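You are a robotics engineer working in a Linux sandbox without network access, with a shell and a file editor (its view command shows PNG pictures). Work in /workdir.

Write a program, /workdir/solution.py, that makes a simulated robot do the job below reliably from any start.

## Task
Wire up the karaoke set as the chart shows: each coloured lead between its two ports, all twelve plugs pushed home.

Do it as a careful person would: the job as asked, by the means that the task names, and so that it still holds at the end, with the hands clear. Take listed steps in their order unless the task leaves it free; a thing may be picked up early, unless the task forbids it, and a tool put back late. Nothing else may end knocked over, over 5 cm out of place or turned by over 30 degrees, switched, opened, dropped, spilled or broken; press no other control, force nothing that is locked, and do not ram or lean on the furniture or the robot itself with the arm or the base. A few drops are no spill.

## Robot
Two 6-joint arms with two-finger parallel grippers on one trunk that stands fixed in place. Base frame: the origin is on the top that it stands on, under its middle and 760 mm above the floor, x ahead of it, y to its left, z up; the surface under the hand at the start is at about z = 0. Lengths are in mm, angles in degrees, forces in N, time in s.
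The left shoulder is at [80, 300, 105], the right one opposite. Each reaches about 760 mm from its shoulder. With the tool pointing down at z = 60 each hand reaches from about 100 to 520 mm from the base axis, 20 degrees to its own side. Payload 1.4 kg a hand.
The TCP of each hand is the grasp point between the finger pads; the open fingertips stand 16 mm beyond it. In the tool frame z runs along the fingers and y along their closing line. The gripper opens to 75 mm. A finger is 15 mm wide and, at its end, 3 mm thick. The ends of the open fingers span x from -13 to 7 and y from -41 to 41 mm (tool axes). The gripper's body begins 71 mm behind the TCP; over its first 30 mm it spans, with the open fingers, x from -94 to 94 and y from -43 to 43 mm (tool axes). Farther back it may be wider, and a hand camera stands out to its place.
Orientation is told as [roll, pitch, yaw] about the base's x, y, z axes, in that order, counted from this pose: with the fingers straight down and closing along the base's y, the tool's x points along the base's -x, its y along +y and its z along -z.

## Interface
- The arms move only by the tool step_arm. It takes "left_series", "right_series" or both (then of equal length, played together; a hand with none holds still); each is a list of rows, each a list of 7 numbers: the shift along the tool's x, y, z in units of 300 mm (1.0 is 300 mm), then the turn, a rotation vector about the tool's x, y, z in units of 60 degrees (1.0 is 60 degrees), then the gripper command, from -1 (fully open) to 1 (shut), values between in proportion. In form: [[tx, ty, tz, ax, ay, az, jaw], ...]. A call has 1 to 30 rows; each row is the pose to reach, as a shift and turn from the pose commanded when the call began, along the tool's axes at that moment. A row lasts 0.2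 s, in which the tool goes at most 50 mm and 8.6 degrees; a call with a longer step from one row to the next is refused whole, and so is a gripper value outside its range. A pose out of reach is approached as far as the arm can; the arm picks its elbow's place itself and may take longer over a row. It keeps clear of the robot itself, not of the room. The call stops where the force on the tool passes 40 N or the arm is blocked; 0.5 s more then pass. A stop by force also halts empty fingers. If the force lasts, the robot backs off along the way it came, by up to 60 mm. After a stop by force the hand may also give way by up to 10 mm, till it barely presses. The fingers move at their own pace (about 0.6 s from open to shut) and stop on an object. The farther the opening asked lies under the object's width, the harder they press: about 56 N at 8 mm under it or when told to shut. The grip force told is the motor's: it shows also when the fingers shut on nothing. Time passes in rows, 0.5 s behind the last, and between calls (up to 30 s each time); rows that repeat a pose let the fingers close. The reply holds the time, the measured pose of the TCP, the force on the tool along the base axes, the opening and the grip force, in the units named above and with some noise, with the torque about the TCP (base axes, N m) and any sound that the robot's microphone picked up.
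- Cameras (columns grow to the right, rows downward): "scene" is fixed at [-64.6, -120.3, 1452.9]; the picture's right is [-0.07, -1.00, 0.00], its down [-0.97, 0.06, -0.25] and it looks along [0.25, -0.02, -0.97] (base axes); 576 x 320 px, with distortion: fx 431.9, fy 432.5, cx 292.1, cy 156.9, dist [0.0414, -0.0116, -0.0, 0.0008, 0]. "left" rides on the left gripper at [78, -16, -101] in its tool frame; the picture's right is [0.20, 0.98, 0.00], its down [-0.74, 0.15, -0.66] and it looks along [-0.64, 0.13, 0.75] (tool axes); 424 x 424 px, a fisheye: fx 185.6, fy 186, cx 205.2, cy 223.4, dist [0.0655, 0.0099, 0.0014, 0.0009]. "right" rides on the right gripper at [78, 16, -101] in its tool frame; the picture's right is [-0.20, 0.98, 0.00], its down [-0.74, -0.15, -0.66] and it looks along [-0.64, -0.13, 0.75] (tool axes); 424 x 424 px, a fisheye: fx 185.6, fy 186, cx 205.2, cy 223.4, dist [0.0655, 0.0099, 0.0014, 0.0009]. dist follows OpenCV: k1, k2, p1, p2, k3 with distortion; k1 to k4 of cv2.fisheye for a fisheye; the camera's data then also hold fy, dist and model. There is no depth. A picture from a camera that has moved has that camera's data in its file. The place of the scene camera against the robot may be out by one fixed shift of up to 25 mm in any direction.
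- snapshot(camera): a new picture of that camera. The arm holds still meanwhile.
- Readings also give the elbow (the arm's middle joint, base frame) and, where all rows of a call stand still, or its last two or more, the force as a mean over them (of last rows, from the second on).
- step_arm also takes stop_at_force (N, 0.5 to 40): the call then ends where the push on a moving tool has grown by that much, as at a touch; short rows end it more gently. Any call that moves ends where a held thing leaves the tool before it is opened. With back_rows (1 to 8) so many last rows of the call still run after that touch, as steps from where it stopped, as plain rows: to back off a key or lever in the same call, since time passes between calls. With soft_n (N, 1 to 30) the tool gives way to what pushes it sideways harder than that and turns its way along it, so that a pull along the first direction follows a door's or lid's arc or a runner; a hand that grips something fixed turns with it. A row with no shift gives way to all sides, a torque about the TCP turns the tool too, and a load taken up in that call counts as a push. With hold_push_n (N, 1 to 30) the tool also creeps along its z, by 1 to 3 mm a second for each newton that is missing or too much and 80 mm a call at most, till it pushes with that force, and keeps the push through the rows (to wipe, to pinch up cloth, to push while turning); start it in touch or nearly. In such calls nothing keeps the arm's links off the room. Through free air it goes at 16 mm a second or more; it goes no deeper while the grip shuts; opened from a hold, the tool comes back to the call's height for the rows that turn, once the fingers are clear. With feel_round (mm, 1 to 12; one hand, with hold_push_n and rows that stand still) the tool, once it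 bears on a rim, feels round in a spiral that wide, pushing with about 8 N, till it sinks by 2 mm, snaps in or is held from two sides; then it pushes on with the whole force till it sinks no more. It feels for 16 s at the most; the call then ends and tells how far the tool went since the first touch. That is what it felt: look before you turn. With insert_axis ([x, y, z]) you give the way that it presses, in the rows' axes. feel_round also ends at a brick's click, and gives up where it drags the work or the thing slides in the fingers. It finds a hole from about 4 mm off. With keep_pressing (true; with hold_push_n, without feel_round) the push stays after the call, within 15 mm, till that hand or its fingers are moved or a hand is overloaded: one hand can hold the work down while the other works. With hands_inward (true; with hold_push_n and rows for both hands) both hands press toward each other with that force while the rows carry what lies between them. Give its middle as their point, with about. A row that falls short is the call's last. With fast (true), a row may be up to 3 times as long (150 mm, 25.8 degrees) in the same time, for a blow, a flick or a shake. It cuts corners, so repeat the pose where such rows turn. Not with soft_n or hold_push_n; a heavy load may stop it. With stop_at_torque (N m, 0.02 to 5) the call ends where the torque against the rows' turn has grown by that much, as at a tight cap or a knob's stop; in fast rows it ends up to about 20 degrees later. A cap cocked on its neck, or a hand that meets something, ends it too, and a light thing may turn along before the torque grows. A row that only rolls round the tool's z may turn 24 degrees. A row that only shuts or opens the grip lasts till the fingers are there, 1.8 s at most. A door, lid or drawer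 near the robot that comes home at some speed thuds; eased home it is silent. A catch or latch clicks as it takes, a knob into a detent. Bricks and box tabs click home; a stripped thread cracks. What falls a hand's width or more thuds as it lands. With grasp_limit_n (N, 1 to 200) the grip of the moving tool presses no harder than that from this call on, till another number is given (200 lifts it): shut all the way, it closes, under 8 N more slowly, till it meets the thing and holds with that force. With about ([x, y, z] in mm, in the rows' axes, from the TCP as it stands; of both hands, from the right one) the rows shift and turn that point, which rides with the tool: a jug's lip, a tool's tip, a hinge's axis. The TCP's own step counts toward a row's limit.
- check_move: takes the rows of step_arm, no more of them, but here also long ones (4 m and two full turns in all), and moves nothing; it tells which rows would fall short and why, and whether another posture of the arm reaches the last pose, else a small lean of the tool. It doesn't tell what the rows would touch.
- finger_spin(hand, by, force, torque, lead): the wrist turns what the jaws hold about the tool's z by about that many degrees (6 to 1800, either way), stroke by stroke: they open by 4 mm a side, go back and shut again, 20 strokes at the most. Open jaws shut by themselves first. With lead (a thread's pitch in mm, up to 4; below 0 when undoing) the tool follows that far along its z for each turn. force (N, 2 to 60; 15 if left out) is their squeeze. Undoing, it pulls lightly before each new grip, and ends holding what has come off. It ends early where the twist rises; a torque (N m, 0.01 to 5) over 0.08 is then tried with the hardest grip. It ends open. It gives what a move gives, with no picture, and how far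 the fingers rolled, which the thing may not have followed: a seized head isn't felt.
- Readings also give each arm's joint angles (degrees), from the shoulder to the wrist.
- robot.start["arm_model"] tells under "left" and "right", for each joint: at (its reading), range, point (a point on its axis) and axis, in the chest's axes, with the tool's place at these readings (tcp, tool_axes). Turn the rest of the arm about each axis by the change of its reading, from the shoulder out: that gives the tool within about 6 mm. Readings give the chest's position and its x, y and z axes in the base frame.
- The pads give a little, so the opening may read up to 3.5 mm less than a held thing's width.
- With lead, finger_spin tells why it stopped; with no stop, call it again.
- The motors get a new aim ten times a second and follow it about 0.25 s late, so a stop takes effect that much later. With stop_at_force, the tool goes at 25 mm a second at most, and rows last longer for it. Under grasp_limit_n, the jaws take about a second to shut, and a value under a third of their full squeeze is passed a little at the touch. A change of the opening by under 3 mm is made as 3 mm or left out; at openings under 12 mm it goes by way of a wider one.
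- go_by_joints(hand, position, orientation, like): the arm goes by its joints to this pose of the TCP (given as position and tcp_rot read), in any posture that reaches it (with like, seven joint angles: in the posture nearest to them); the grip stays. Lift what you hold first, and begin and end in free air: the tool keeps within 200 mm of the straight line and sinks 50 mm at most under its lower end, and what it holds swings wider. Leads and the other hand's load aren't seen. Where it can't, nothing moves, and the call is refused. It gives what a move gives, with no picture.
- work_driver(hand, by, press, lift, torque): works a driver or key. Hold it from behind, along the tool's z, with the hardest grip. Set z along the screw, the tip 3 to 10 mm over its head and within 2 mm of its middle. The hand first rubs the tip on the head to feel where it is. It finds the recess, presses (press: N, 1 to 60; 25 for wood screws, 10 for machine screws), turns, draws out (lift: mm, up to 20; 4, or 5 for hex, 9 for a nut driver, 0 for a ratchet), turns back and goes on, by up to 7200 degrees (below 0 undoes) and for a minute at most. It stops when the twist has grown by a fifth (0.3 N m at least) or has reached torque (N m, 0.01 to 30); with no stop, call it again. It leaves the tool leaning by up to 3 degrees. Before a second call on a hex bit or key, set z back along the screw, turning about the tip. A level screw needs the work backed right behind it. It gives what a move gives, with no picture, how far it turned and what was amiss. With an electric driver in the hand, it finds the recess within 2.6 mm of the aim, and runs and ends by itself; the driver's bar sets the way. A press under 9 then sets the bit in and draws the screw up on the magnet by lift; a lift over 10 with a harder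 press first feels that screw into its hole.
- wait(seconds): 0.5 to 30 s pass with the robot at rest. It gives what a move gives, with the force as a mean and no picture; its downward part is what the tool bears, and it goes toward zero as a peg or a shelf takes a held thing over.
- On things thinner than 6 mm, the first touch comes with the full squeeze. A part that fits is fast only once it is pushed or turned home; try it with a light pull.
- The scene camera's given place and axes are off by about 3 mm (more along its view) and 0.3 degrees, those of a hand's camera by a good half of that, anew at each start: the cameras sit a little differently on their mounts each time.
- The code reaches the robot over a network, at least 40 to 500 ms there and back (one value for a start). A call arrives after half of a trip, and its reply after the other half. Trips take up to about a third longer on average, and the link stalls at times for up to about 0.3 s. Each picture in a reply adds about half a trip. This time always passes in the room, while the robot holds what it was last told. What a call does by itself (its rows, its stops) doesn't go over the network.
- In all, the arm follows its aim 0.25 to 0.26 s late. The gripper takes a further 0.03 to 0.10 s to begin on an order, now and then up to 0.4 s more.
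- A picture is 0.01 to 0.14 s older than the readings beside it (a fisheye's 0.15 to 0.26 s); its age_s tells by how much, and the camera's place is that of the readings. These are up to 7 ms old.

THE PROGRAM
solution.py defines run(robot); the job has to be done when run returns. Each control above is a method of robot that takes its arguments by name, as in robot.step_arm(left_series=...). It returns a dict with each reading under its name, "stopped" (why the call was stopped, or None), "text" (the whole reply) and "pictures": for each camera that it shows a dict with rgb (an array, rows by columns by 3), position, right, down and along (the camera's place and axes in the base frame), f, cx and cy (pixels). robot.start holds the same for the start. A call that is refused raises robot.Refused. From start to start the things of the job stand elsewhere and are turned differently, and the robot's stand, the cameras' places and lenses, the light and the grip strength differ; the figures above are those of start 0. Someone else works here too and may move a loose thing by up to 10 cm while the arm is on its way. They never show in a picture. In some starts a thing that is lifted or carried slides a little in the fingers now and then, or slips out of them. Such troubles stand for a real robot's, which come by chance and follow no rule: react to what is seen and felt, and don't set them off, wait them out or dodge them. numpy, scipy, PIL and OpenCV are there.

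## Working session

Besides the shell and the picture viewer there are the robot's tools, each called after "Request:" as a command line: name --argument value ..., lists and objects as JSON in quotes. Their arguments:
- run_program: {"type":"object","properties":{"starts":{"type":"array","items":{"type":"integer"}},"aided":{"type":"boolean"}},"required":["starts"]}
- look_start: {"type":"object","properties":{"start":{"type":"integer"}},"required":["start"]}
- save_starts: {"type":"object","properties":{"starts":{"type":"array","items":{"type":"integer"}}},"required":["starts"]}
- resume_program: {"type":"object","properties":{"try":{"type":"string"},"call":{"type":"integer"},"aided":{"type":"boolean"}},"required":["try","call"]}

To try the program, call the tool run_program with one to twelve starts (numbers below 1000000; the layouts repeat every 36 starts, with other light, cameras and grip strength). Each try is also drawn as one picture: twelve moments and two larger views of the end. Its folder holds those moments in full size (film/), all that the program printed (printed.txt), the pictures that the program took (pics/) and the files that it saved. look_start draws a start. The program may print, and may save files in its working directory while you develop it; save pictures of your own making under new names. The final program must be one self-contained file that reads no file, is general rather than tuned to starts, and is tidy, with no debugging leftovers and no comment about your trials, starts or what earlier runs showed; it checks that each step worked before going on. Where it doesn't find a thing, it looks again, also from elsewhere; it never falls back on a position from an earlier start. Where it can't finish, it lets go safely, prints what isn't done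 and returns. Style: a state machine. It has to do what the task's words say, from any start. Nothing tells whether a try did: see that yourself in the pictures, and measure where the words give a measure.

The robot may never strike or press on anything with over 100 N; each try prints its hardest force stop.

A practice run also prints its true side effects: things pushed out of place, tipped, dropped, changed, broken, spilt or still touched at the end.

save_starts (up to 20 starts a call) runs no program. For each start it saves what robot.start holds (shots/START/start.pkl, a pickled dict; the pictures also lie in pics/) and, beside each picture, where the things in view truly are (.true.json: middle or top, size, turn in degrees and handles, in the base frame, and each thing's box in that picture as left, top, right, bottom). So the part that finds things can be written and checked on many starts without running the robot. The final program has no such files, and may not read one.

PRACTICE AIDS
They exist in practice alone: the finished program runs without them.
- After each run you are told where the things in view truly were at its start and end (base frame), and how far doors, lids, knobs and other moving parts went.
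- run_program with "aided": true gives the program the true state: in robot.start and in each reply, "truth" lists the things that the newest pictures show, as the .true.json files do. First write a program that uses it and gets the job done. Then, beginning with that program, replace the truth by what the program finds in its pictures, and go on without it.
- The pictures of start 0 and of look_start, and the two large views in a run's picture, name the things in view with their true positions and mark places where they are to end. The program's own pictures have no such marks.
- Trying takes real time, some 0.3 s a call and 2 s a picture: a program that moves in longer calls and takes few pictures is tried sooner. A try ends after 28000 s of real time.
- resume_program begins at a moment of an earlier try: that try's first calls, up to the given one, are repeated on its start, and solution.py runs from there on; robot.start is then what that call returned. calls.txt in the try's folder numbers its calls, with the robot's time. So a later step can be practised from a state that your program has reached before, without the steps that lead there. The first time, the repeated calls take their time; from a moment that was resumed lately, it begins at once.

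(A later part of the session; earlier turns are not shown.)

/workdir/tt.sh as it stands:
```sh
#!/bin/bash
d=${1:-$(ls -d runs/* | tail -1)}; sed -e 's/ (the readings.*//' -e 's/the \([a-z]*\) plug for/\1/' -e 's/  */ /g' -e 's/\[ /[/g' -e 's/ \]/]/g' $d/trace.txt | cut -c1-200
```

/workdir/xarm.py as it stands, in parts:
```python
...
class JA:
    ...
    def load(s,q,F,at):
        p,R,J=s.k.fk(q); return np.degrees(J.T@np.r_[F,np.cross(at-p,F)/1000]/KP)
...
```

Request:
run_program --starts '[0,18]'

```text
start 0: the program ran to its end; ended at 1778 s after 917 calls; force stops 1, the hardest at 40 N; side effects: none; picture: runs/035_start0/film.png
truly, at the start (base frame, mm): blue lead middle [135.0, 97.0, 3.0]; blue plug middle [253.0, -116.0, 8.0], turned -86.0 degrees; blue plug middle [224.0, 323.0, 8.0], turned -86.0 degrees; yellow lead middle [179.0, 93.0, 3.0]; yellow plug middle [275.0, -81.0, 8.0], turned -88.0 degrees; yellow plug middle [259.0, 274.0, 8.0], turned -88.0 degrees; green lead middle [217.0, 103.0, 3.0]; green plug middle [288.0, -34.0, 8.0], turned -91.0 degrees; green plug middle [294.0, 236.0, 8.0], turned -91.0 degrees; purple lead middle [182.0, -400.0, 4.0]; purple plug middle [265.0, -278.0, 6.0], turned -100.0 degrees; purple plug middle [232.0, -541.0, 7.0], turned -97.0 degrees; red lead middle [201.0, -403.0, 2.0]; red plug middle [282.0, -225.0, 6.0], turned -90.0 degrees; red plug middle [282.0, -580.0, 6.0], turned -90.0 degrees; orange lead middle [152.0, -416.0, 3.0]
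truly, at the end (base frame, mm): blue lead middle [237.0, 104.0, 10.0]; blue plug middle [341.0, -45.0, 30.0], turned -90.0 degrees; blue plug middle [430.0, 235.0, 30.0], turned -90.0 degrees; yellow lead middle [258.0, 24.0, 11.0]; yellow plug middle [340.0, -85.0, 30.0], turned -90.0 degrees; yellow plug middle [431.0, 104.0, 30.0], turned -90.0 degrees; green lead middle [288.0, -26.0, 15.0]; green plug middle [341.0, -125.0, 30.0], turned -90.0 degrees; green plug middle [431.0, 44.0, 30.0], turned -90.0 degrees; purple lead middle [280.0, -268.0, 15.0]; purple plug middle [333.0, -165.0, 30.0], turned -90.0 degrees; purple plug middle [406.0, -337.0, 30.0], turned -88.0 degrees; red lead middle [250.0, -313.0, 11.0]; red plug middle [333.0, -205.0, 30.0], turned -90.0 degrees; red plug middle [408.0, -397.0, 30.0], turned -88.0 degrees; orange lead middle [244.0, -402.0, 10.0]
While at 'lay_down': the right arm was stopped: stopped in row 4 (right hand): the force on the tool passed its limit at 40 N (the readings are from after the stop); the commanded pose is now the measured one

start 18: the program ran to its end; ended at 2050 s after 1146 calls; force stops 0; side effects: none; picture: runs/035_start18/film.png
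truly, at the start (base frame, mm): blue lead middle [170.0, 43.0, 3.0]; blue plug middle [281.0, -175.0, 8.0], turned -90.0 degrees; blue plug middle [265.0, 266.0, 8.0], turned -89.0 degrees; yellow lead middle [171.0, 47.0, 5.0]; yellow plug middle [273.0, -129.0, 8.0], turned -90.0 degrees; yellow plug middle [240.0, 228.0, 8.0], turned -86.0 degrees; green lead middle [174.0, 54.0, 3.0]; green plug middle [241.0, -90.0, 8.0], turned -98.0 degrees; green plug middle [249.0, 180.0, 8.0], turned -98.0 degrees; purple lead middle [208.0, -460.0, 2.0]; purple plug middle [268.0, -320.0, 6.0], turned -86.0 degrees; purple plug middle [275.0, -593.0, 6.0], turned -87.0 degrees; red lead middle [201.0, -452.0, 2.0]; red plug middle [282.0, -275.0, 6.0], turned -90.0 degrees; red plug middle [282.0, -630.0, 6.0], turned -90.0 degrees; orange lead middle [133.0, -445.0, 3.0]
truly, at the end (base frame, mm): blue lead middle [276.0, 18.0, 8.0]; blue plug middle [344.0, -58.0, 8.0], turned -33.0 degrees; blue plug middle [444.0, 187.0, 30.0], turned -91.0 degrees; yellow lead middle [262.0, -19.0, 12.0]; yellow plug middle [351.0, -139.0, 30.0], turned -90.0 degrees; yellow plug middle [417.0, 61.0, 30.0], turned -91.0 degrees; green lead middle [286.0, -87.0, 15.0]; green plug middle [352.0, -178.0, 30.0], turned -90.0 degrees; green plug middle [416.0, 0.0, 30.0], turned -91.0 degrees; purple lead middle [305.0, -321.0, 15.0]; purple plug middle [344.0, -218.0, 30.0], turned -90.0 degrees; purple plug middle [442.0, -394.0, 30.0], turned -90.0 degrees; red lead middle [275.0, -362.0, 12.0]; red plug middle [344.0, -258.0, 30.0], turned -91.0 degrees; red plug middle [441.0, -454.0, 30.0], turned -90.0 degrees; orange lead middle [204.0, -450.0, 4.0]
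ay for the right hand to [ 285. -699.  135.]
While at 'search': no clear way for the right hand to [ 315. -699.  135.]
While at 'search': no clear way for the right hand to [ 285. -699.  135.]
While at 'search': no clear way for the right hand to [ 315. -699.  135.]
While at 'search': no clear way for the right hand to [ 285. -699.  135.]
While at 'search': no clear way for the right hand to [ 315. -699.  135.]
While at 'locate': no way to lay the orange plug for RIGHT IN elsewhere
While at 'search': no clear way for the right hand to [ 285. -699.  135.]
While at 'search': no clear way for the right hand to [ 315. -699.  135.]
While at 'pick': the blue plug for MIXER OUT L is no longer where it was
While at 'locate': no way to lay the orange plug for MIXER OUT R elsewhere
While at 'locate': no way to lay the blue plug for MIXER OUT L elsewhere
While at 'locate': no way to lay the orange plug for MIXER OUT R elsewhere
While at 'locate': no way to lay the blue plug for MIXER OUT L elsewhere
While at 'locate': no way to lay the orange plug for RIGHT IN elsewhere
While at 'locate': no way to lay the orange plug for MIXER OUT R elsewhere
While at 'locate': no way to lay the blue plug for MIXER OUT L elsewhere
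While at 'locate': no way to lay the orange plug for RIGHT IN elsewhere
While at 'locate': no way to lay the orange plug for MIXER OUT R elsewhere
While at 'locate': no way to lay the blue plug for MIXER OUT L elsewhere
While at 'locate': no way to lay the orange plug for RIGHT IN elsewhere
While at 'locate': no way to lay the orange plug for MIXER OUT R elsewhere
While at 'locate': no way to lay the blue plug for MIXER OUT L elsewhere
While at 'locate': no way to lay the orange plug for RIGHT IN elsewhere
While at 'locate': no way to lay the orange plug for MIXER OUT R elsewhere
While at 'locate': no way to lay the blue plug for MIXER OUT L elsewhere
While at 'locate': no way to lay the orange plug for RIGHT IN elsewhere
While at 'locate': no way to lay the orange plug for MIXER OUT R elsewhere
While at 'locate': no way to lay the orange plug for RIGHT IN elsewhere
While at 'locate': no way to lay the orange plug for MIXER OUT R elsewhere
While at 'locate': no way to lay the orange plug for RIGHT IN elsewhere
While at 'locate': no way to lay the orange plug for RIGHT IN elsewhere
Not done: the blue plug for MIXER OUT L is not plugged in.
Not done: the orange plug for MIXER OUT R is not plugged in.
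Not done: the orange plug for RIGHT IN is not plugged in.
```

```bash
cd /workdir && ./tt.sh runs/035_start0 | grep -v "^ *[0-9]* gap" | cut -c1-170 | grep -vE "CARRY|ENTER|VERIFY|down" | head -120
```

```text
 0 SURVEY None None
 34 LEFT(440,235,-0.2) MICS(440,75,-0.2) MIXER(350,-145,0.5) MUSIC(426,-366,2.0) RIGHT(456,-530,-6.5) 
 bl(214,323,5) ye(251,275,2) gr(284,237,-0) gr(282,-35,-1) ye(269,-83,3) bl(245,-117,4) or(216,-187,7) re(283,-224,1) pu(267,-277,-8) pu(235,-542,-7) re(286,-580,0) or(28
 34 LOCATE green MICS B left
 38 PICK green MICS B left tilt 46 0 [284.4 235.4 6.8 -1.7 -1.6] spot None
 67 PUSH green MICS B left
 76 ! None snap []
 84 measure B True 0.0 seen -0.5 sharp 0.16 True [440. 76.1 0.]
 84 LOCATE yellow MICS A left
 101 PICK yellow MICS A left tilt 0 14 [250.8 274. 5.9 -2.6 3.1] spot [290. 214.]
 109 LAY_DOWN yellow MICS A left
 116 LOCATE yellow MICS A left
 120 PICK yellow MICS A left tilt 46 0 [288.9 214. 5.7 -3.9 -2.8] spot None
 151 PUSH yellow MICS A left
 162 ! None snap []
 170 measure A True 0.0 seen -0.0 sharp 0.13 True [440.6 74.9 1.4]
 170 measure B True 0.0 seen -0.5 sharp 0.17 True [440.6 74.9 1.4]
 170 LOCATE blue LEFT IN left
 209 PICK blue LEFT IN left tilt -15 0 [214.2 322.7 7. -0.6 5.] spot [310. 334.7]
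 217 LAY_DOWN blue LEFT IN left
 224 LOCATE blue LEFT IN left
 228 PICK blue LEFT IN left tilt 46 0 [310.8 333.3 6.9 -1.3 3.6] spot None
 259 PUSH blue LEFT IN left
 266 ! None snap []
 274 measure IN True 0.0 seen 1.2 sharp 0.17 True [440.2 235.8 -0.]
 276 LOCATE purple MUSIC L right
 280 PICK purple MUSIC L right tilt 46 0 [234.8 -542.6 4. -2.8 -6.5] spot None
 309 PUSH purple MUSIC L right
 320 measure L True 1.4 seen 1.4 sharp 0.14 False [426.1 -364.6 2.8]
 320 REGRIP purple MUSIC L right
 328 PUSH purple MUSIC L right
 329 ! None snap []
 337 measure L True 0.0 seen -0.5 sharp 0.16 True [426. -365.1 2.8]
 337 LOCATE red MUSIC R right
 341 PICK red MUSIC R right tilt 46 0 [282.8 -582.1 4.9 -1.6 -0.1] spot None
 372 PUSH red MUSIC R right
 379 ! None snap []
 387 note MUSIC True [428.6 -366. 29.5 2.7] [426.3 -365.7 27.4 0.1 -0.3 2.3]
 387 measure R True 0.0 seen -0.2 sharp 0.15 True [426.3 -365.7 2.3]
 387 measure L True 0.0 seen -0.7 sharp 0.16 True [426.3 -365.7 2.3]
 387 LOCATE orange RIGHT IN right
 391 PICK orange RIGHT IN right tilt 46 0 [279.1 -622.6 6.2 -2.6 7.4] spot None
 418 PUSH orange RIGHT IN right
 431 ! None snap []
 439 note RIGHT True [459.2 -534. 28. -2.1] [455.8 -532.6 27.1 -0.1 -0.3 -4.3]
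 439 measure IN True 0.0 seen -0.2 sharp 0.16 True [455.8 -532.6 -4.3]
 439 LOCATE red MIXER MUSIC R right
 443 PICK red MIXER MUSIC R right tilt 46 0 [284.1 -219.7 4.2 -3.3 -21.2] spot None
 472 PUSH red MIXER MUSIC R right
 477 ! None snap []
 485 measure MUSIC R True 0.0 seen -0.1 sharp 0.14 True [350.1 -145.3 0.4]
 485 LOCATE blue MIXER OUT L right
 494 PICK blue MIXER OUT L right tilt 20 0 [243.5 -119.5 7. -0.2 7.9] spot [270. -155.5]
 502 LAY_DOWN blue MIXER OUT L right
 506 ! stopped in row 4 (right hand): the force on the tool passed its limit at 40 N
 506 TROUBLE the right arm was stopped: stopped in row 4 (right hand): the force on the tool passed its limit at 40 N
 506 RECOVER blue MIXER OUT L right
 506 LAY_DOWN blue MIXER OUT L right
 513 LOCATE yellow MIXER MIC 1 right
 517 PICK yellow MIXER MIC 1 right tilt 46 0 [266. -87.3 5.8 -2.4 30.] spot None
 544 PUSH yellow MIXER MIC 1 right
 549 ! None snap []
 557 measure MIC 1 True 0.0 seen 1.0 sharp 0.14 True [350. -144.8 0.4]
 557 LOCATE green MIXER MIC 2 right
 561 PICK green MIXER MIC 2 right tilt 46 0 [280.2 -46. 6.9 -0.8 43.3] spot None
 589 PUSH green MIXER MIC 2 right
 598 ! None snap []
 606 measure MIC 2 True 0.0 seen -0.6 sharp 0.15 True [350.2 -144.8 0.5]
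 606 measure MIC 1 True 0.0 seen 1.3 sharp 0.13 True [350.2 -144.8 0.5]
 606 LOCATE purple MIXER MUSIC L right
 615 PICK purple MIXER MUSIC L right tilt 20 0 [260.8 -234.5 5.5 -0.3 -39.4] spot [290. -270.5]
 623 LAY_DOWN purple MIXER MUSIC L right
 630 LOCATE orange MIXER OUT R right
 664 PICK orange MIXER OUT R right tilt 20 0 [214.8 -185.1 6.2 -0.7 6.1] spot [330. -317.1]
 672 LAY_DOWN orange MIXER OUT R right
 679 LOCATE purple MIXER MUSIC L right
 698 PICK purple MIXER MUSIC L right tilt 20 0 [280.1 -264.3 4.8 -2.3 -43.9] spot [290. -216.3]
 706 LAY_DOWN purple MIXER MUSIC L right
 713 LOCATE orange MIXER OUT R right
 717 PICK orange MIXER OUT R right tilt 46 0 [325.8 -317.3 5.8 -3. -36.1] spot None
 748 PUSH orange MIXER OUT R right
 759 ! None snap []
 767 measure OUT R True 0.0 seen -0.9 sharp 0.11 True [349.9 -145.3 0.5]
 767 measure MUSIC R True 0.0 seen 1.2 sharp 0.13 True [349.9 -145.3 0.5]
 767 LOCATE blue MIXER OUT L right
 775 PICK blue MIXER OUT L right tilt 46 0 [266.7 -157.9 6.9 -0.8 -1.] spot [330. -1.9]
 783 LAY_DOWN blue MIXER OUT L right
 790 LOCATE purple MIXER MUSIC L right
 794 PICK purple MIXER MUSIC L right tilt 46 0 [287.4 -221.8 4.7 -2.5 -10.9] spot None
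 821 PUSH purple MIXER MUSIC L right
 826 ! None snap []
 834 measure MUSIC L True 0.0 seen -0.8 sharp 0.24 True [350.1 -145.1 0.4]
 834 measure MIC 2 True 0.0 seen -0.4 sharp 0.15 True [350.1 -145.1 0.4]
 834 measure MUSIC R True 0.0 seen -0.0 sharp 0.14 True [350.1 -145.1 0.4]
 834 LOCATE blue MIXER OUT L right
 838 PICK blue MIXER OUT L right tilt 46 0 [324.2 -3. 7.1 -0.7 11.6] spot None
 867 PUSH blue MIXER OUT L right
 878 ! None snap []
 886 measure OUT L True 0.0 seen -0.2 sharp 0.26 True [350.3 -145. 0.2]
 886 measure MIC 1 True 0.0 seen 1.2 sharp 0.13 True [350.3 -145. 0.2]
 892 measure IN True 0.0 seen 0.9 sharp 0.18 True [440.5 234.2 -0.1]
 896 measure A True 0.0 seen -0.0 sharp 0.15 True [440. 72.7 1.]
 896 measure B True 0.0 seen 0.4 sharp 0.16 True [440. 72.7 1.]
 902 measure MIC 2 True 0.0 seen 1.0 sharp 0.16 True [349.5 -143.4 0.7]
 902 measure MUSIC L True 0.0 seen -0.4 sharp 0.22 True [349.5 -143.4 0.7]
 906 measure L True 0.0 seen -0.0 sharp 0.14 True [425.9 -366.6 2.9]
 906 measure R True 0.0 seen 0.3 sharp 0.14 True [425.9 -366.6 2.9]
 910 measure MUSIC R True 0.0 seen 0.4 sharp 0.13 True [349.3 -143.8 0.6]
 910 measure OUT R True 0.0 seen -0.4 sharp 0.12 True [349.3 -143.8 0.6]
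 914 measure IN True 0.0 seen -0.8 sharp 0.14 True [454.6 -534.3 -4.3]
 914 FINISH orange RIGHT IN right
 917 LEFT(440,234,-0.1) MICS(440,73,1.0) MIXER(349,-144,0.6) MUSIC(426,-367,2.9) RIGHT(455,-534,-4.3) 
 
 917 real time 3531
```

View /workdir/runs/035_start0/film.png

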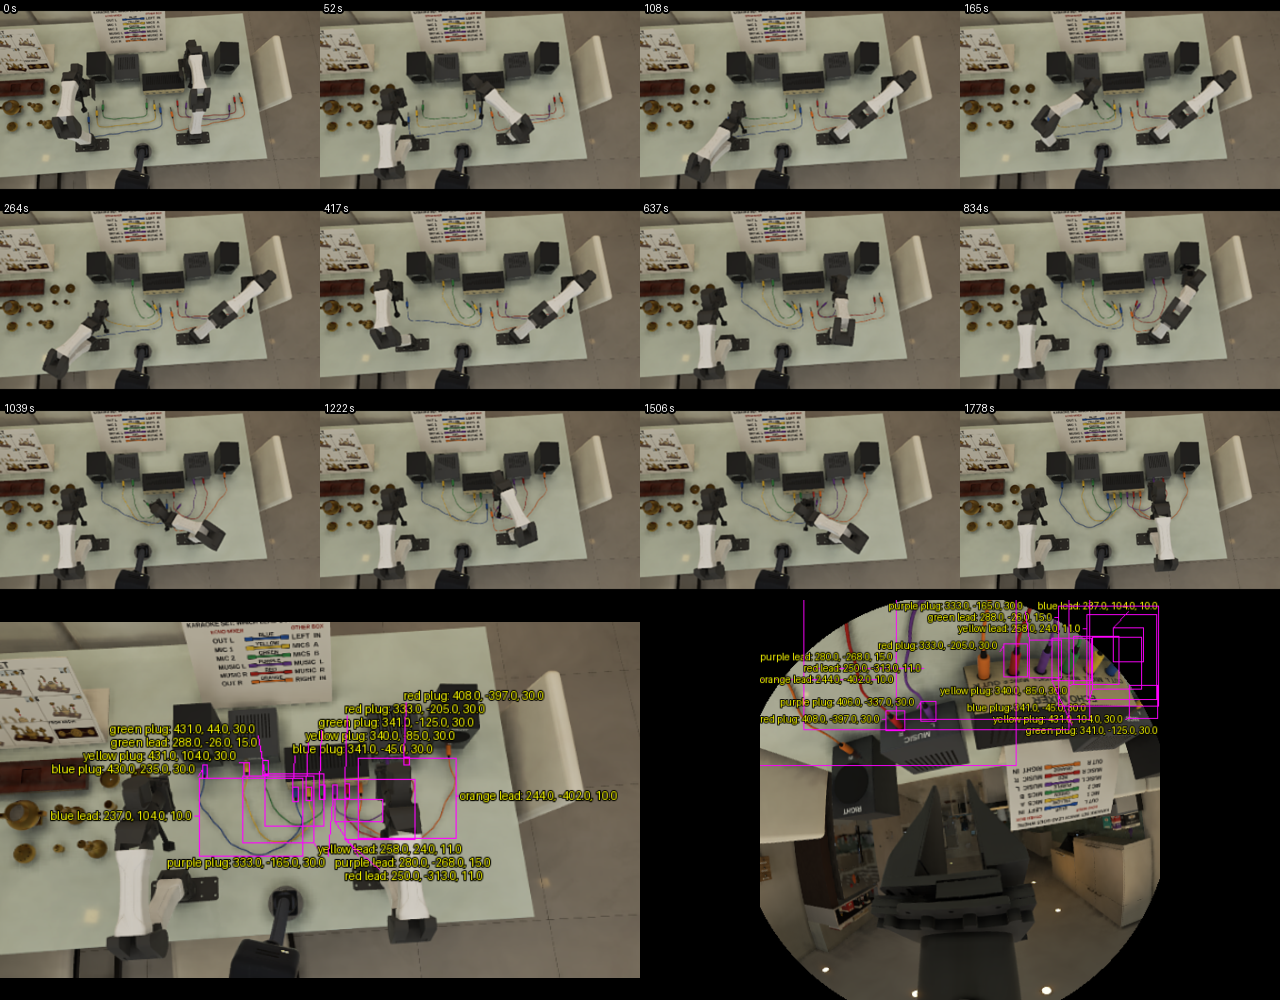

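View /workdir/runs/035_start18/film.png

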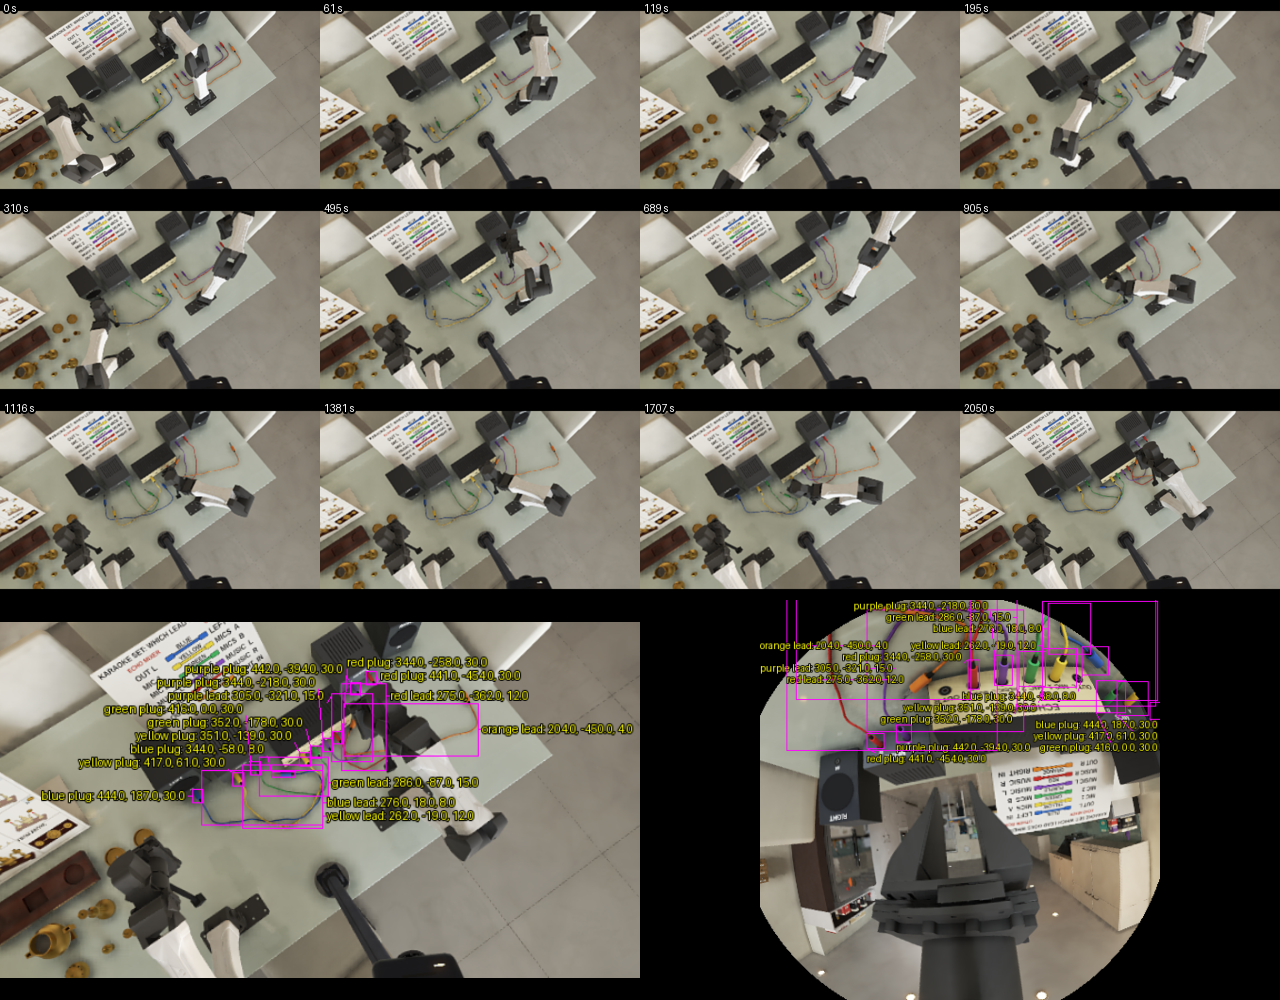

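```bash
cd /workdir && ./tt.sh runs/035_start18 | grep -v "^ *[0-9]* gap" | cut -c1-190 | grep -vE "CARRY|ENTER|VERIFY|down|measure|snap|RECOVER|LAY_DOWN|PUSH" | sed 's/the right hand/RH/' | head -90
```

```text
 0 SURVEY None None
 34 LEFT(440,186,-0.1) MICS(425,31,-0.4) MIXER(361,-199,0.3) MUSIC(458,-423,-0.6) RIGHT(466,-579,-10.9) 
 bl(257,266,3) ye(233,228,5) gr(242,182,-8) gr(234,-88,-9) ye(267,-129,-1) bl(274,-175,-1) or(238,-229,-3) re(283,-273,2) pu(270,-319,5) pu(277,-593,3) re(284,-629,-1) or(222,-668,-2)
 34 LOCATE green MICS B left
 47 PICK green MICS B left tilt 0 0 [240.6 180.3 6.8 -1.3 -8.3] spot [250. 72.3]
 62 LOCATE green MICS B left
 66 PICK green MICS B left tilt 46 0 [250.9 75.1 6.6 -1.3 -9.6] spot None
 114 LOCATE yellow MICS A left
 127 PICK yellow MICS A left tilt 0 0 [231.9 226.3 5.7 -3.6 8.7] spot [250. 178.3]
 142 LOCATE blue LEFT IN left
 155 PICK blue LEFT IN left tilt 0 0 [257.3 265.1 6.9 -0.8 3.9] spot [310. 229.1]
 170 LOCATE blue LEFT IN left
 174 PICK blue LEFT IN left tilt 46 0 [316.6 227.5 7. -0.5 -17.2] spot None
 240 note LEFT True [454. 184.1 28.3 -2.8] [452.8 183.6 27.1 -0.4 -0.7 0.9]
 240 TROUBLE blue LEFT IN is not in its port
 241 SEARCH blue LEFT IN left
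 243 TROUBLE no clear way for RH to [285. -699. 135.]
 244 SEARCH blue LEFT IN right
 244 TROUBLE no clear way for RH to [315. -699. 135.]
 247 LOCATE yellow MICS A left
 252 LOCATE purple MUSIC L right
 256 PICK purple MUSIC L right tilt 46 0 [275.4 -594.2 5.4 -1.6 1.9] spot None
 301 SEARCH purple MUSIC L right
 301 TROUBLE no clear way for RH to [285. -699. 135.]
 302 SEARCH purple MUSIC L right
 302 TROUBLE no clear way for RH to [315. -699. 135.]
 303 LOCATE red MUSIC R right
 307 PICK red MUSIC R right tilt 46 0 [281.9 -629.9 5.7 -0.3 -1.3] spot None
 373 SEARCH red MUSIC R right
 373 TROUBLE no clear way for RH to [285. -699. 135.]
 374 SEARCH red MUSIC R right
 374 TROUBLE no clear way for RH to [315. -699. 135.]
 375 LOCATE orange RIGHT IN right
 378 TROUBLE no way to lay orange RIGHT IN elsewhere
 379 SEARCH orange RIGHT IN right
 379 TROUBLE no clear way for RH to [285. -699. 135.]
 380 SEARCH orange RIGHT IN right
 380 TROUBLE no clear way for RH to [315. -699. 135.]
 381 LOCATE red MIXER MUSIC R right
 385 PICK red MIXER MUSIC R right tilt 46 0 [284.2 -267. 5. -2.3 -28.6] spot None
 449 SEARCH red MIXER MUSIC R right
 449 TROUBLE no clear way for RH to [285. -699. 135.]
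 450 SEARCH red MIXER MUSIC R right
 450 TROUBLE no clear way for RH to [315. -699. 135.]
 451 LOCATE yellow MIXER MIC 1 right
 455 PICK yellow MIXER MIC 1 right tilt 46 0 [265.2 -130.4 7.9 -0.1 8.4] spot None
 503 SEARCH yellow MIXER MIC 1 right
 503 TROUBLE no clear way for RH to [285. -699. 135.]
 504 SEARCH yellow MIXER MIC 1 right
 504 TROUBLE no clear way for RH to [315. -699. 135.]
 505 LOCATE green MIXER MIC 2 right
 508 LOCATE green MIXER MIC 2 right
 516 PICK green MIXER MIC 2 right tilt 20 0 [284.2 -123. 6.9 -1.5 32.2] spot [290. -75.]
 533 SEARCH green MIXER MIC 2 right
 533 TROUBLE no clear way for RH to [285. -699. 135.]
 534 SEARCH green MIXER MIC 2 right
 534 TROUBLE no clear way for RH to [315. -699. 135.]
 535 LOCATE blue MIXER OUT L right
 539 PICK blue MIXER OUT L right tilt 46 0 [272.4 -175.6 7.9 0.4 4.5] spot None
 542 TROUBLE blue MIXER OUT L is no longer where it was
 543 SEARCH blue MIXER OUT L right
 543 TROUBLE no clear way for RH to [285. -699. 135.]
 544 SEARCH blue MIXER OUT L right
 544 TROUBLE no clear way for RH to [315. -699. 135.]
 545 LOCATE orange MIXER OUT R right
 555 PICK orange MIXER OUT R right tilt 20 0 [237.7 -228.8 6.9 -0.9 -2.6] spot [290. -216.8]
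 572 SEARCH orange MIXER OUT R right
 572 TROUBLE no clear way for RH to [285. -699. 135.]
 573 SEARCH orange MIXER OUT R right
 573 TROUBLE no clear way for RH to [315. -699. 135.]
 574 LOCATE orange MIXER OUT R right
 582 PICK orange MIXER OUT R right tilt 46 0 [289.3 -218.6 7.8 0.3 0.5] spot [350. -338.6]
 598 SEARCH orange MIXER OUT R right
 598 TROUBLE no clear way for RH to [285. -699. 135.]
 599 SEARCH orange MIXER OUT R right
 599 TROUBLE no clear way for RH to [315. -699. 135.]
 600 LOCATE purple MIXER MUSIC L right
 604 PICK purple MIXER MUSIC L right tilt 46 0 [273. -304.7 4.2 -3.4 -33.4] spot None
 745 SEARCH purple MIXER MUSIC L right
 745 TROUBLE no clear way for RH to [285. -699. 135.]
 746 SEARCH purple MIXER MUSIC L right
 746 TROUBLE no clear way for RH to [315. -699. 135.]
 749 LOCATE yellow MICS A left
 753 PICK yellow MICS A left tilt 46 0 [308.2 163.9 6.1 -2.6 -16.1] spot None
 795 SEARCH yellow MICS A left
 797 TROUBLE no clear way for RH to [285. -699. 135.]
 798 SEARCH yellow MICS A right
 798 TROUBLE no clear way for RH to [315. -699. 135.]
 799 LOCATE orange RIGHT IN right
 802 TROUBLE no way to lay orange RIGHT IN elsewhere
```

```bash
cd /workdir && ./tt.sh runs/035_start0 | sed -n 4,34p | cut -c1-130; ./tt.sh runs/035_start0 | awk '$1>=286 && $1<=331' | cut -c1-130; cat > tm.py <<'EOF'
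import pickle,sys,glob,collections,numpy as np
for d in sys.argv[1:]:
    d=glob.glob(f'runs/{d}*')[0]; L=pickle.load(open(d+'/log.pkl','rb')); S=pickle.load(open(d+'/states.pkl','rb'))
    t=0; T=[]
    for n,k,o in L: t=o.get('clock',t); T.append(t)
    A=collections.defaultdict(lambda:np.zeros(6))
    for (c,_,n),(e,_,_) in zip(S,S[1:]+[(len(L)-1,0,0)]):
        seg=L[c+1:e+1]; rows=sum(len(list(k.values())[0]) for m,k,o in seg if m=='step_arm')
        A[n]+=[1,T[e]-T[c],sum(m=='step_arm' for m,_,_ in seg),rows,sum(m=='snapshot' for m,_,_ in seg),sum(m=='check_move' for m,_,_ in seg)]
    print(d,'n,time,steps,rows,pics,checks'); [print('  ',n,a.round().astype(int)) for n,a in A.items()]; print('  ',sum(A.values()).round().astype(int))
EOF
python3 tm.py 035_start0
```

```text
 34 LOCATE green MICS B left
 38 PICK green MICS B left tilt 46 0 [284.4 235.4 6.8 -1.7 -1.6] spot None
 44 down [1.8 -0.4 1.2] f [-1.5 -0.8 3.6]
 47 CARRY green MICS B left
 53 gap 13.3 side 0.3 up -22.1 box [440.5 74.5 28.6 -0.2] held [0.4 -10.1 -2.4 -0.] f [-1. -1. 1.]
 53 ENTER green MICS B left
 55 gap 6.8 side -2.8 up 1.3 box [440.1 73.3 27.8 -0.6] held [-0.1 -10.5 -3. 0.] f [0. 0. 0.]
 57 gap 3.9 side 0.9 up -1.0 box [440.1 73.2 27.9 -0.7] held [-0.1 -10.5 -2.7 0.] f [-1. 1. -0.]
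 59 gap 3.0 side -0.9 up 1.6 box [440.1 73.4 28.3 -0.7] held [0.2 -10.5 -2.9 -0.] f [1. -1. -0.]
 61 gap 2.8 side 0.6 up -0.8 box [440. 73.4 28.1 -0.8] held [0.1 -10. -2.4 -0.] f [0. -1. 1.]
 63 gap -0.5 side -0.7 up 0.5 P[0] box [439.6 73. 28. -0.9] held [0.4 -10.3 -2.6 -0.] f [1. 0. -1.]
 65 gap -4.0 side 0.5 up -2.1 P[1 0 0] box [439.9 73.5 28. -0.9] held [0.1 -10.3 -2.3 -0.] f [-0. 0. -0.]
 67 gap -10.6 side -0.2 up -0.9 P[3.5 0. 0.] box [440.5 74.4 28.5 -0.7] held [0.6 -10.2 -2.1 -0.] f [0. -2. -2.]
 67 PUSH green MICS B left
 69 gap -18.0 side -0.1 up -0.8 T6.0 box [441.1 74.6 28.7 -0.9] held [-0.2 -10.3 -2.9 -0.1] f [-2. 2. -3.]
 71 gap -21.7 side -0.1 up -1.1 T6.0 box [441.9 75.1 28.9 -0.6] held [0. -10.2 -2.9 -0.1] f [-6. 3. -2.]
 73 gap -24.9 side -0.0 up -1.4 T6.0 box [441.9 75.1 28.8 -0.5] held [-0.1 -9.8 -2.9 -0.1] f [-6. 3. -2.]
 75 gap -28.1 side -0.2 up -1.4 T6.0 box [442. 75.1 28.7 -0.5] held [0.1 -9.9 -2.9 -0.1] f [-7. 2. 0.]
 76 ! None snap []
 77 gap -31.7 side -0.2 up -1.2 T6.0 box [442. 75.2 28.5 -0.4] held [0.3 -10.3 -2.9 -0.1] f [-7. 3. -1.]
 80 VERIFY green MICS B left
 84 measure B True 0.0 seen -0.5 sharp 0.16 True [440. 76.1 0.]
 84 LOCATE yellow MICS A left
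 101 PICK yellow MICS A left tilt 0 14 [250.8 274. 5.9 -2.6 3.1] spot [290. 214.]
 107 down [1.9 -0.1 1.2] f [1.7 -0.8 4.3]
 109 LAY_DOWN yellow MICS A left
 113 down [0.6 -0.7 -0.1] f [0.2 0. 1.6]
 116 LOCATE yellow MICS A left
 120 PICK yellow MICS A left tilt 46 0 [288.9 214. 5.7 -3.9 -2.8] spot None
 126 down [2. 0.7 1.2] f [-2. 0.5 1.4]
 129 CARRY yellow MICS A left
 286 down [0.5 -2.1 1.2] f [0.8 -0.1 1.2]
 289 CARRY purple MUSIC L right
 295 gap 14.9 side 1.4 up -22.9 box [427. -365.2 28.4 3.2] held [-0.6 -11.6 -4.1 0.] f [-1. -2. -0.]
 295 ENTER purple MUSIC L right
 297 gap 8.1 side 1.3 up -1.2 box [427.3 -365.6 27.5 3.4] held [-0.5 -11.6 -3.5 0.] f [0. -0. 1.]
 299 gap 3.3 side -1.5 up 0.4 box [427.3 -365.9 27.5 3.] held [-0.8 -11.5 -3.8 0.] f [1. 0. 0.]
 301 gap 3.1 side -0.1 up -1.0 box [427.5 -365.6 27.6 3.] held [-0.6 -11.2 -3.6 0.] f [-1. -1. -0.]
 303 gap 2.1 side -0.9 up 0.4 box [427.2 -366.2 27.5 2.8] held [-0.7 -11.6 -4. 0.] f [-1. 1. -0.]
 305 gap 1.1 side 0.3 up 0.7 P[0] box [427.3 -366.3 27.6 3.] held [-0.5 -11.1 -3.6 0.] f [-2. -0. -1.]
 307 gap -3.8 side 1.3 up -4.9 P[1 0 0] box [427.5 -365.6 27.7 3.1] held [-1. -11.4 -4.1 0.] f [1. -1. -0.]
 309 gap -6.4 side 0.0 up -0.2 P[3.5 0. 0.] box [427.8 -366.2 28. 3.1] held [-1. -11.6 -4.4 0.] f [-1. 1. -2.]
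 309 PUSH purple MUSIC L right
 311 gap -12.3 side -0.1 up -2.3 T6.0 box [428.5 -367. 28.8 3.5] held [-0.9 -11. -4.6 0.] f [-1. 2. -4.]
 313 gap -21.1 side 3.0 up -1.4 T6.0 box [423.7 -364.5 28.8 4.5] held [-1. -11.3 -4.6 0.] f [-4. 2. -4.]
 316 VERIFY purple MUSIC L right
 320 measure L True 1.4 seen 1.4 sharp 0.14 False [426.1 -364.6 2.8]
 320 REGRIP purple MUSIC L right
 328 gap -12.5 side -0.1 up -0.9 box [427.5 -366.1 27.7 3.] held [-1.2 -10.3 -1.7 0.] f [2. 0. -1.]
 328 PUSH purple MUSIC L right
 329 ! None snap []
 330 gap -14.5 side -0.4 up -0.2 T6.0 box [428.7 -366.8 28.1 3.1] held [-0.6 -10.7 -3.4 -0.1] f [-6. 0. -2.]
runs/035_start0 n,time,steps,rows,pics,checks
   survey [  1  80  20 133  14   0]
   choose [26 13  3 35  0  3]
   locate [ 19  75  19 183  19 145]
   pick [  19  428   96 1234   50   19]
   carry [ 12  93  24 233  24  24]
   enter [  12  410   84 1403   84    0]
   push [  13  448   94 1587   55    0]
   verify [ 19  81  38 192  19  19]
   lay_down [  8 126  45 428   0   8]
   regrip [ 1 17  4 56  3  1]
   recover [1 0 0 0 0 0]
   finish [ 1  6  2 14  0  1]
   [ 132 1778  429 5498  268  220]
```

```bash
cd /workdir && ./tt.sh runs/035_start18 | awk '($1>=186 && $1<=240) || ($1>=600 && $1<=745)' | cut -c1-125 | sed 's/held.* f / f /' ; ./tt.sh runs/035_start18 | awk '$1>802' | grep -E "PICK|note" | cut -c1-130
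```

```text
 189 gap 14.7 side 1.4 up -22.2 box [441.5 185.4 27.5 -3.2]  f [1. -0. 1.]
 189 ENTER blue LEFT IN left
 191 gap 6.9 side -1.8 up 2.2 box [440.7 184.3 27.6 -3.5]  f [0. 0. -1.]
 193 gap 3.2 side 1.0 up -0.5 box [440.3 183.8 27.5 -3.5]  f [-1. 0. 0.]
 195 gap 2.4 side 0.7 up -1.5 box [439.8 184.1 27.4 -3.7]  f [-0. 0. 0.]
 197 gap 2.7 side -0.0 up -0.2 box [439.8 183.8 27.6 -3.8]  f [1. 1. -0.]
 199 gap -1.6 side -1.4 up 1.2 P[0] box [438.6 183.4 27.6 -4.1]  f [0. -1. -1.]
 201 gap -5.7 side 1.3 up -4.6 P[1 0 0] box [438.6 184.2 27.7 -4.4]  f [-2. 0. -2.]
 201 PUSH blue LEFT IN left
 203 gap -4.9 side 0.4 up -0.6 T6.0 box [441.2 184.8 28.2 -3.8]  f [-7. 2. -1.]
 205 gap -2.3 side 1.2 up 0.9 T5.0 box [443.8 185.4 28.9 -2.7]  f [-6. 3. 0.]
 207 gap -5.4 side -0.3 up 0.3 T5.0 box [440.7 184.9 28.3 -3.5]  f [-7. 2. -1.]
 209 gap -2.8 side -0.1 up -0.4 T5.0 box [443.5 185.5 28. -2.7]  f [-7. 2. -1.]
 211 gap -3.4 side -0.5 up 1.1 T5.0 box [442.8 185. 28. -2.5]  f [-6. 2. -2.]
 213 gap -3.7 side -0.5 up 0.8 T6.5 box [443.1 185.2 28.5 -2.4]  f [-7. 2. -2.]
 215 gap -4.0 side -0.5 up -0.1 T8.0 box [443.5 185.4 28.7 -2.5]  f [-8. 1. -2.]
 217 gap -3.2 side 0.3 up -2.6 T9.5 box [447.5 185.2 28.8 -2.5]  f [-10. 3. -2.]
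 219 gap -3.0 side 0.9 up 0.5 T7.0 box [447.5 185.2 28.8 -2.5] NOBOX  f [-8. 2. -1.]
 221 gap -3.8 side 0.7 up 0.5 T8.5 box [447.1 185.1 29. -2.7]  f [-10. 2. -1.]
 223 gap -4.9 side 0.6 up -2.3 T10.0 box [449.2 185. 29.2 -2.6]  f [-9. 2. -2.]
 225 gap -3.6 side 1.4 up 0.3 T7.5 box [450.4 184.8 28.5 -2.6]  f [-9. 3. -2.]
 227 gap -6.1 side 0.9 up -0.1 T9.0 box [447.8 184.4 28.9 -3.]  f [-10. 3. -2.]
 229 gap -5.3 side 1.6 up 0.2 T9.0 box [449.4 184.6 28.8 -2.9]  f [-10. 2. -1.]
 231 gap -5.3 side 1.5 up -3.1 T10.5 box [453.4 184.1 29.4 -3.]  f [-9. 2. -1.]
 233 gap -4.6 side 2.3 up -1.1 T8.0 box [454. 184.1 28.3 -2.8]  f [-10. 2. 0.]
 236 VERIFY blue LEFT IN left
 240 note LEFT True [454. 184.1 28.3 -2.8] [452.8 183.6 27.1 -0.4 -0.7 0.9]
 240 measure IN True None seen 99.0 sharp 0.00 False [452.8 183.6 0.9]
 240 TROUBLE blue LEFT IN is not in its port
 240 RECOVER blue LEFT IN left
 600 LOCATE purple MIXER MUSIC L right
 604 PICK purple MIXER MUSIC L right tilt 46 0 [273. -304.7 4.2 -3.4 -33.4] spot None
 611 down [0.2 -0.1 -0.9] f [-1.9 0.3 2.4]
 614 CARRY purple MIXER MUSIC L right
 620 gap 15.1 side -0.6 up -15.2 box [360.9 -198.8 30.5 0.2]  f [-0. 0. 1.]
 620 ENTER purple MIXER MUSIC L right
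 622 gap 9.5 side 1.2 up -0.7 box [361.4 -197.9 30.4 0.2]  f [0. 1. -2.]
 624 gap 2.9 side -0.7 up 2.6 box [361.4 -198.1 30.2 0.2]  f [1. 1. 0.]
 626 gap 2.8 side 0.5 up -2.4 box [361.5 -197.9 30.1 0.2]  f [0. 1. -1.]
 628 gap 2.9 side -0.8 up -1.5 box [361.6 -197.8 30.1 0.2]  f [0. 1. -1.]
 630 gap 0.3 side 0.1 up 3.2 P[0] box [361.6 -197.8 29.9 0.3]  f [-1. -0. 0.]
 632 gap -2.6 side 0.1 up -6.0 P[1 0 0] box [361.6 -197.4 30.1 0.2]  f [1. 1. 1.]
 634 gap -2.6 side -0.9 up -2.5 P[3.5 0. 0.] box [362.4 -198.5 30.4 0.1]  f [-4. -1. 1.]
 636 gap -2.5 side -0.9 up -3.1 P[5 0 0] box [362.7 -199. 30.9 -0.]  f [-6. -2. -0.]
 638 gap -2.4 side -1.0 up 1.9 P[6.5 0. 0.] box [363. -199.3 30.8 -0.]  f [-8. -0. 0.]
 640 gap -2.9 side 1.3 up -1.7 P[2 0 0] box [362.2 -198.6 30.5 0.1]  f [-2. 2. -1.]
 642 gap -2.7 side 1.4 up -2.2 P[3.5 0. 0.] box [362.4 -198.4 30.5 0.1]  f [-3. -1. -0.]
 644 gap -2.3 side 1.1 up -2.5 P[5 0 0] box [363. -199. 30.6 -0.]  f [-5. 1. 1.]
 646 gap -2.4 side 1.1 up 1.9 P[6.5 0. 0.] box [363.1 -199. 30.9 -0.1]  f [-9. -2. 2.]
 648 gap -2.6 side 1.3 up -2.2 P[3 0 0] box [362.6 -198.4 30.3 0.1]  f [-5. -2. -0.]
 650 gap -2.7 side 1.3 up -1.8 P[3.5 0. 0.] box [362.6 -198.8 30.5 0.1]  f [-6. 1. 0.]
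 652 gap -2.5 side 1.3 up 2.3 P[5 0 0] box [362.7 -198.5 30.8 0.]  f [-4. -0. 0.]
 654 gap -2.7 side 1.4 up -3.4 P[6.5 0. 0.] box [363.2 -199. 31.2 -0.1]  f [-4. -0. -1.]
 656 gap -2.5 side 1.5 up -2.4 P[3.5 0. 1.4] box [362.5 -198.5 30.7 0.1]  f [-1. -0. 0.]
 658 gap -2.9 side 1.6 up -3.1 P[3.5 0. 1.4] box [362.2 -198.6 30.4 0.1]  f [-3. 0. 0.]
 660 gap -2.6 side 1.6 up 1.4 P[5. 0. 1.4] box [362.5 -198.4 30.8 0.1]  f [-5. -2. -0.]
 662 gap -2.6 side 1.8 up -3.7 P[6.5 0. 1.4] box [363.1 -198.9 31.2 -0.]  f [-7. -0. -2.]
 664 gap -2.5 side 1.7 up 4.6 P[3.5 0. -1.4] box [362.3 -198.2 30.6 0.1]  f [-2. -2. -1.]
 666 gap -2.9 side 1.7 up -2.8 P[3.5 0. -1.4] box [362.4 -198.5 30.5 0.1]  f [-5. -1. 0.]
 668 gap -2.7 side 1.6 up -1.7 P[5. 0. -1.4] box [362.8 -198.9 30.7 0.]  f [-6. -0. 1.]
 670 gap -2.5 side 1.3 up -1.9 P[6.5 0. -1.4] box [363.2 -199. 31.1 -0.1]  f [-7. 0. 2.]
 672 gap -2.6 side 1.4 up 2.9 P[3.5 1.3 0.5] box [362.3 -198.5 30.4 0.1]  f [-5. -0. 0.]
 674 gap -3.1 side 1.0 up -3.2 P[3.5 1.3 0.5] box [362.3 -197.9 30.6 0.1]  f [-2. -0. 0.]
 676 gap -2.7 side 0.5 up -2.9 P[5. 1.3 0.5] box [362.8 -198.7 30.6 0.1]  f [-7. -2. 1.]
 678 gap -2.8 side 0.4 up -3.4 P[6.5 1.3 0.5] box [362.9 -199. 30.9 0.]  f [-7. -2. 1.]
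 680 gap -2.4 side 1.2 up 3.2 P[3.5 -1.3 0.5] box [362.6 -199.1 30.3 0.]  f [-6. -0. 0.]
 682 gap -2.9 side 2.1 up -5.3 P[3.5 0. 2.8] box [362.5 -198.7 30.6 0.1]  f [-4. 0. 0.]
 684 gap -2.6 side 1.8 up -4.5 P[3.5 0. 2.8] box [362.6 -198.6 30.7 0.1]  f [-4. 0. 0.]
 686 gap -2.9 side 2.1 up -4.7 P[5. 0. 2.8] box [362.6 -198.7 30.7 0.1]  f [-6. -1. 0.]
 688 gap -2.8 side 1.9 up -4.7 P[6.5 0. 2.8] box [362.9 -199. 30.9 -0.]  f [-7. -2. -1.]
 690 gap -2.8 side 1.8 up -5.2 P[3.5 0. 4.2] box [362.3 -198.4 30.6 0.1]  f [-4. -2. 0.]
 692 gap -2.7 side 1.8 up -5.1 P[3.5 0. 4.2] box [362.3 -198.1 30.7 0.2]  f [-4. -2. -1.]
 694 gap -2.3 side 1.7 up -5.1 P[5. 0. 4.2] box [363.1 -198.6 30.6 0.]  f [-4. -2. -1.]
 696 gap -2.8 side 1.8 up -5.2 P[6.5 0. 4.2] box [363.2 -199. 31.2 -0.]  f [-6. 0. 2.]
 698 gap -5.4 side 0.2 up 6.0 P[3.5 0. -2.8] box [362.5 -198.1 30.3 0.1]  f [-0. 0. -2.]
 700 gap -4.7 side 0.1 up 6.8 P[3.5 0. -2.8] box [362.4 -197.7 30.5 0.2]  f [-0. -1. -3.]
 702 gap -5.0 side 0.3 up 4.2 P[5. 0. -2.8] box [362.5 -197.5 30.9 0.2]  f [-1. -1. -4.]
 704 gap -5.5 side 0.1 up 4.6 P[6.5 0. -2.8] box [363.5 -198.8 31.1 0.]  f [-2. 1. -5.]
 706 gap -2.6 side 1.3 up -2.4 P[3.5 0. 5.6] box [362.6 -198.2 31. 0.1]  f [-2. -2. -3.]
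 708 gap -3.0 side 1.3 up -6.3 P[3.5 0. 5.6] box [362.2 -198. 30.8 0.1]  f [-1. 1. -1.]
 710 gap -2.6 side 1.1 up -6.6 P[5. 0. 5.6] box [362.8 -199. 31. -0.]  f [-6. 1. -3.]
 712 gap -2.7 side 1.4 up -6.7 P[6.5 0. 5.6] box [363.1 -199. 31.2 -0.]  f [-5. 0. 0.]
 714 gap -2.6 side 1.0 up -3.2 P[3.5 1.8 2.2] box [362.6 -198.5 30.7 0.]  f [-4. 1. -0.]
 716 gap -2.4 side 0.5 up -3.4 P[3.5 1.8 2.2] box [362.8 -198.6 30.7 0.]  f [-5. 0. 1.]
 718 gap -2.5 side 0.4 up -3.3 P[5. 1.8 2.2] box [363. -198.7 30.9 -0.]  f [-3. 0. -0.]
 720 gap -2.5 side 0.4 up -3.8 P[6.5 1.8 2.2] box [363.3 -198.8 31. -0.1]  f [-8. 1. 1.]
 722 gap -2.2 side 0.8 up -3.5 P[3.5 -1.8 2.2] box [362.8 -199.1 30.9 -0.]  f [-3. 0. -0.]
 724 gap -2.3 side 2.5 up -1.2 P[3.5 -1.8 -1.5] box [362.8 -198.8 30.6 0.]  f [-5. -0. 2.]
 726 gap -3.7 side 0.6 up -0.8 P[3.5 1.8 -1.5] box [362.2 -197.6 30.7 0.2]  f [-2. -1. 0.]
 728 gap -5.3 side 0.1 up 2.1 P[3.5 1.8 -1.5] box [362.5 -197.6 30.6 0.2]  f [-2. -1. -2.]
 730 gap -6.3 side 0.1 up 1.0 P[5. 1.8 -1.5] box [363. -198.6 31. 0.1]  f [-1. 2. -4.]
 730 PUSH purple MIXER MUSIC L right
 732 gap -9.9 side -0.0 up -1.7 T6.0 box [363.3 -199. 30.9 -0.]  f [1. 2. -4.]
 734 gap -12.1 side -0.1 up -1.7 T6.0 box [363.4 -199. 30.8 -0.]  f [-3. 2. -1.]
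 736 gap -14.6 side -0.0 up -1.5 T6.0 box [363.5 -199.3 30.6 -0.]  f [-2. 3. 0.]
 737 ! None snap []
 738 gap -15.9 side -0.2 up -1.3 T6.0 box [363.8 -198.9 30.8 -0.1]  f [-3. 3. -2.]
 741 VERIFY purple MIXER MUSIC L right
 745 measure MUSIC L True 0.0 seen -1.8 sharp 0.25 True [361. -199.7 0.1]
 745 measure MUSIC R True 0.0 seen 0.2 sharp 0.10 True [361. -199.7 0.1]
 745 SEARCH purple MIXER MUSIC L right
 745 TROUBLE no clear way for the right hand to [285. -699. 135.]
 745 RECOVER purple MIXER MUSIC L right
 813 PICK green MIXER MIC 2 right tilt 20 0 [274.5 -83. 6.4 -2.7 27.2] spot [290. -47.]
 836 PICK blue LEFT IN left tilt 46 0 [393.3 174.2 6.7 -1.8 -28.7] spot None
 892 PICK blue MIXER OUT L right tilt 46 0 [271.4 -174.8 7.5 0.2 5.7] spot None
 906 PICK blue MIXER OUT L right tilt 20 0 [272.3 -176. 7.5 0.1 6.4] spot [290. -104.]
 932 PICK blue MIXER OUT L right tilt 46 0 [286.8 -107.2 6.9 -1.5 28.4] spot [350. -47.2]
 953 PICK green MIXER MIC 2 right tilt 46 0 [286. -55.3 6.6 -1.8 31.] spot None
```

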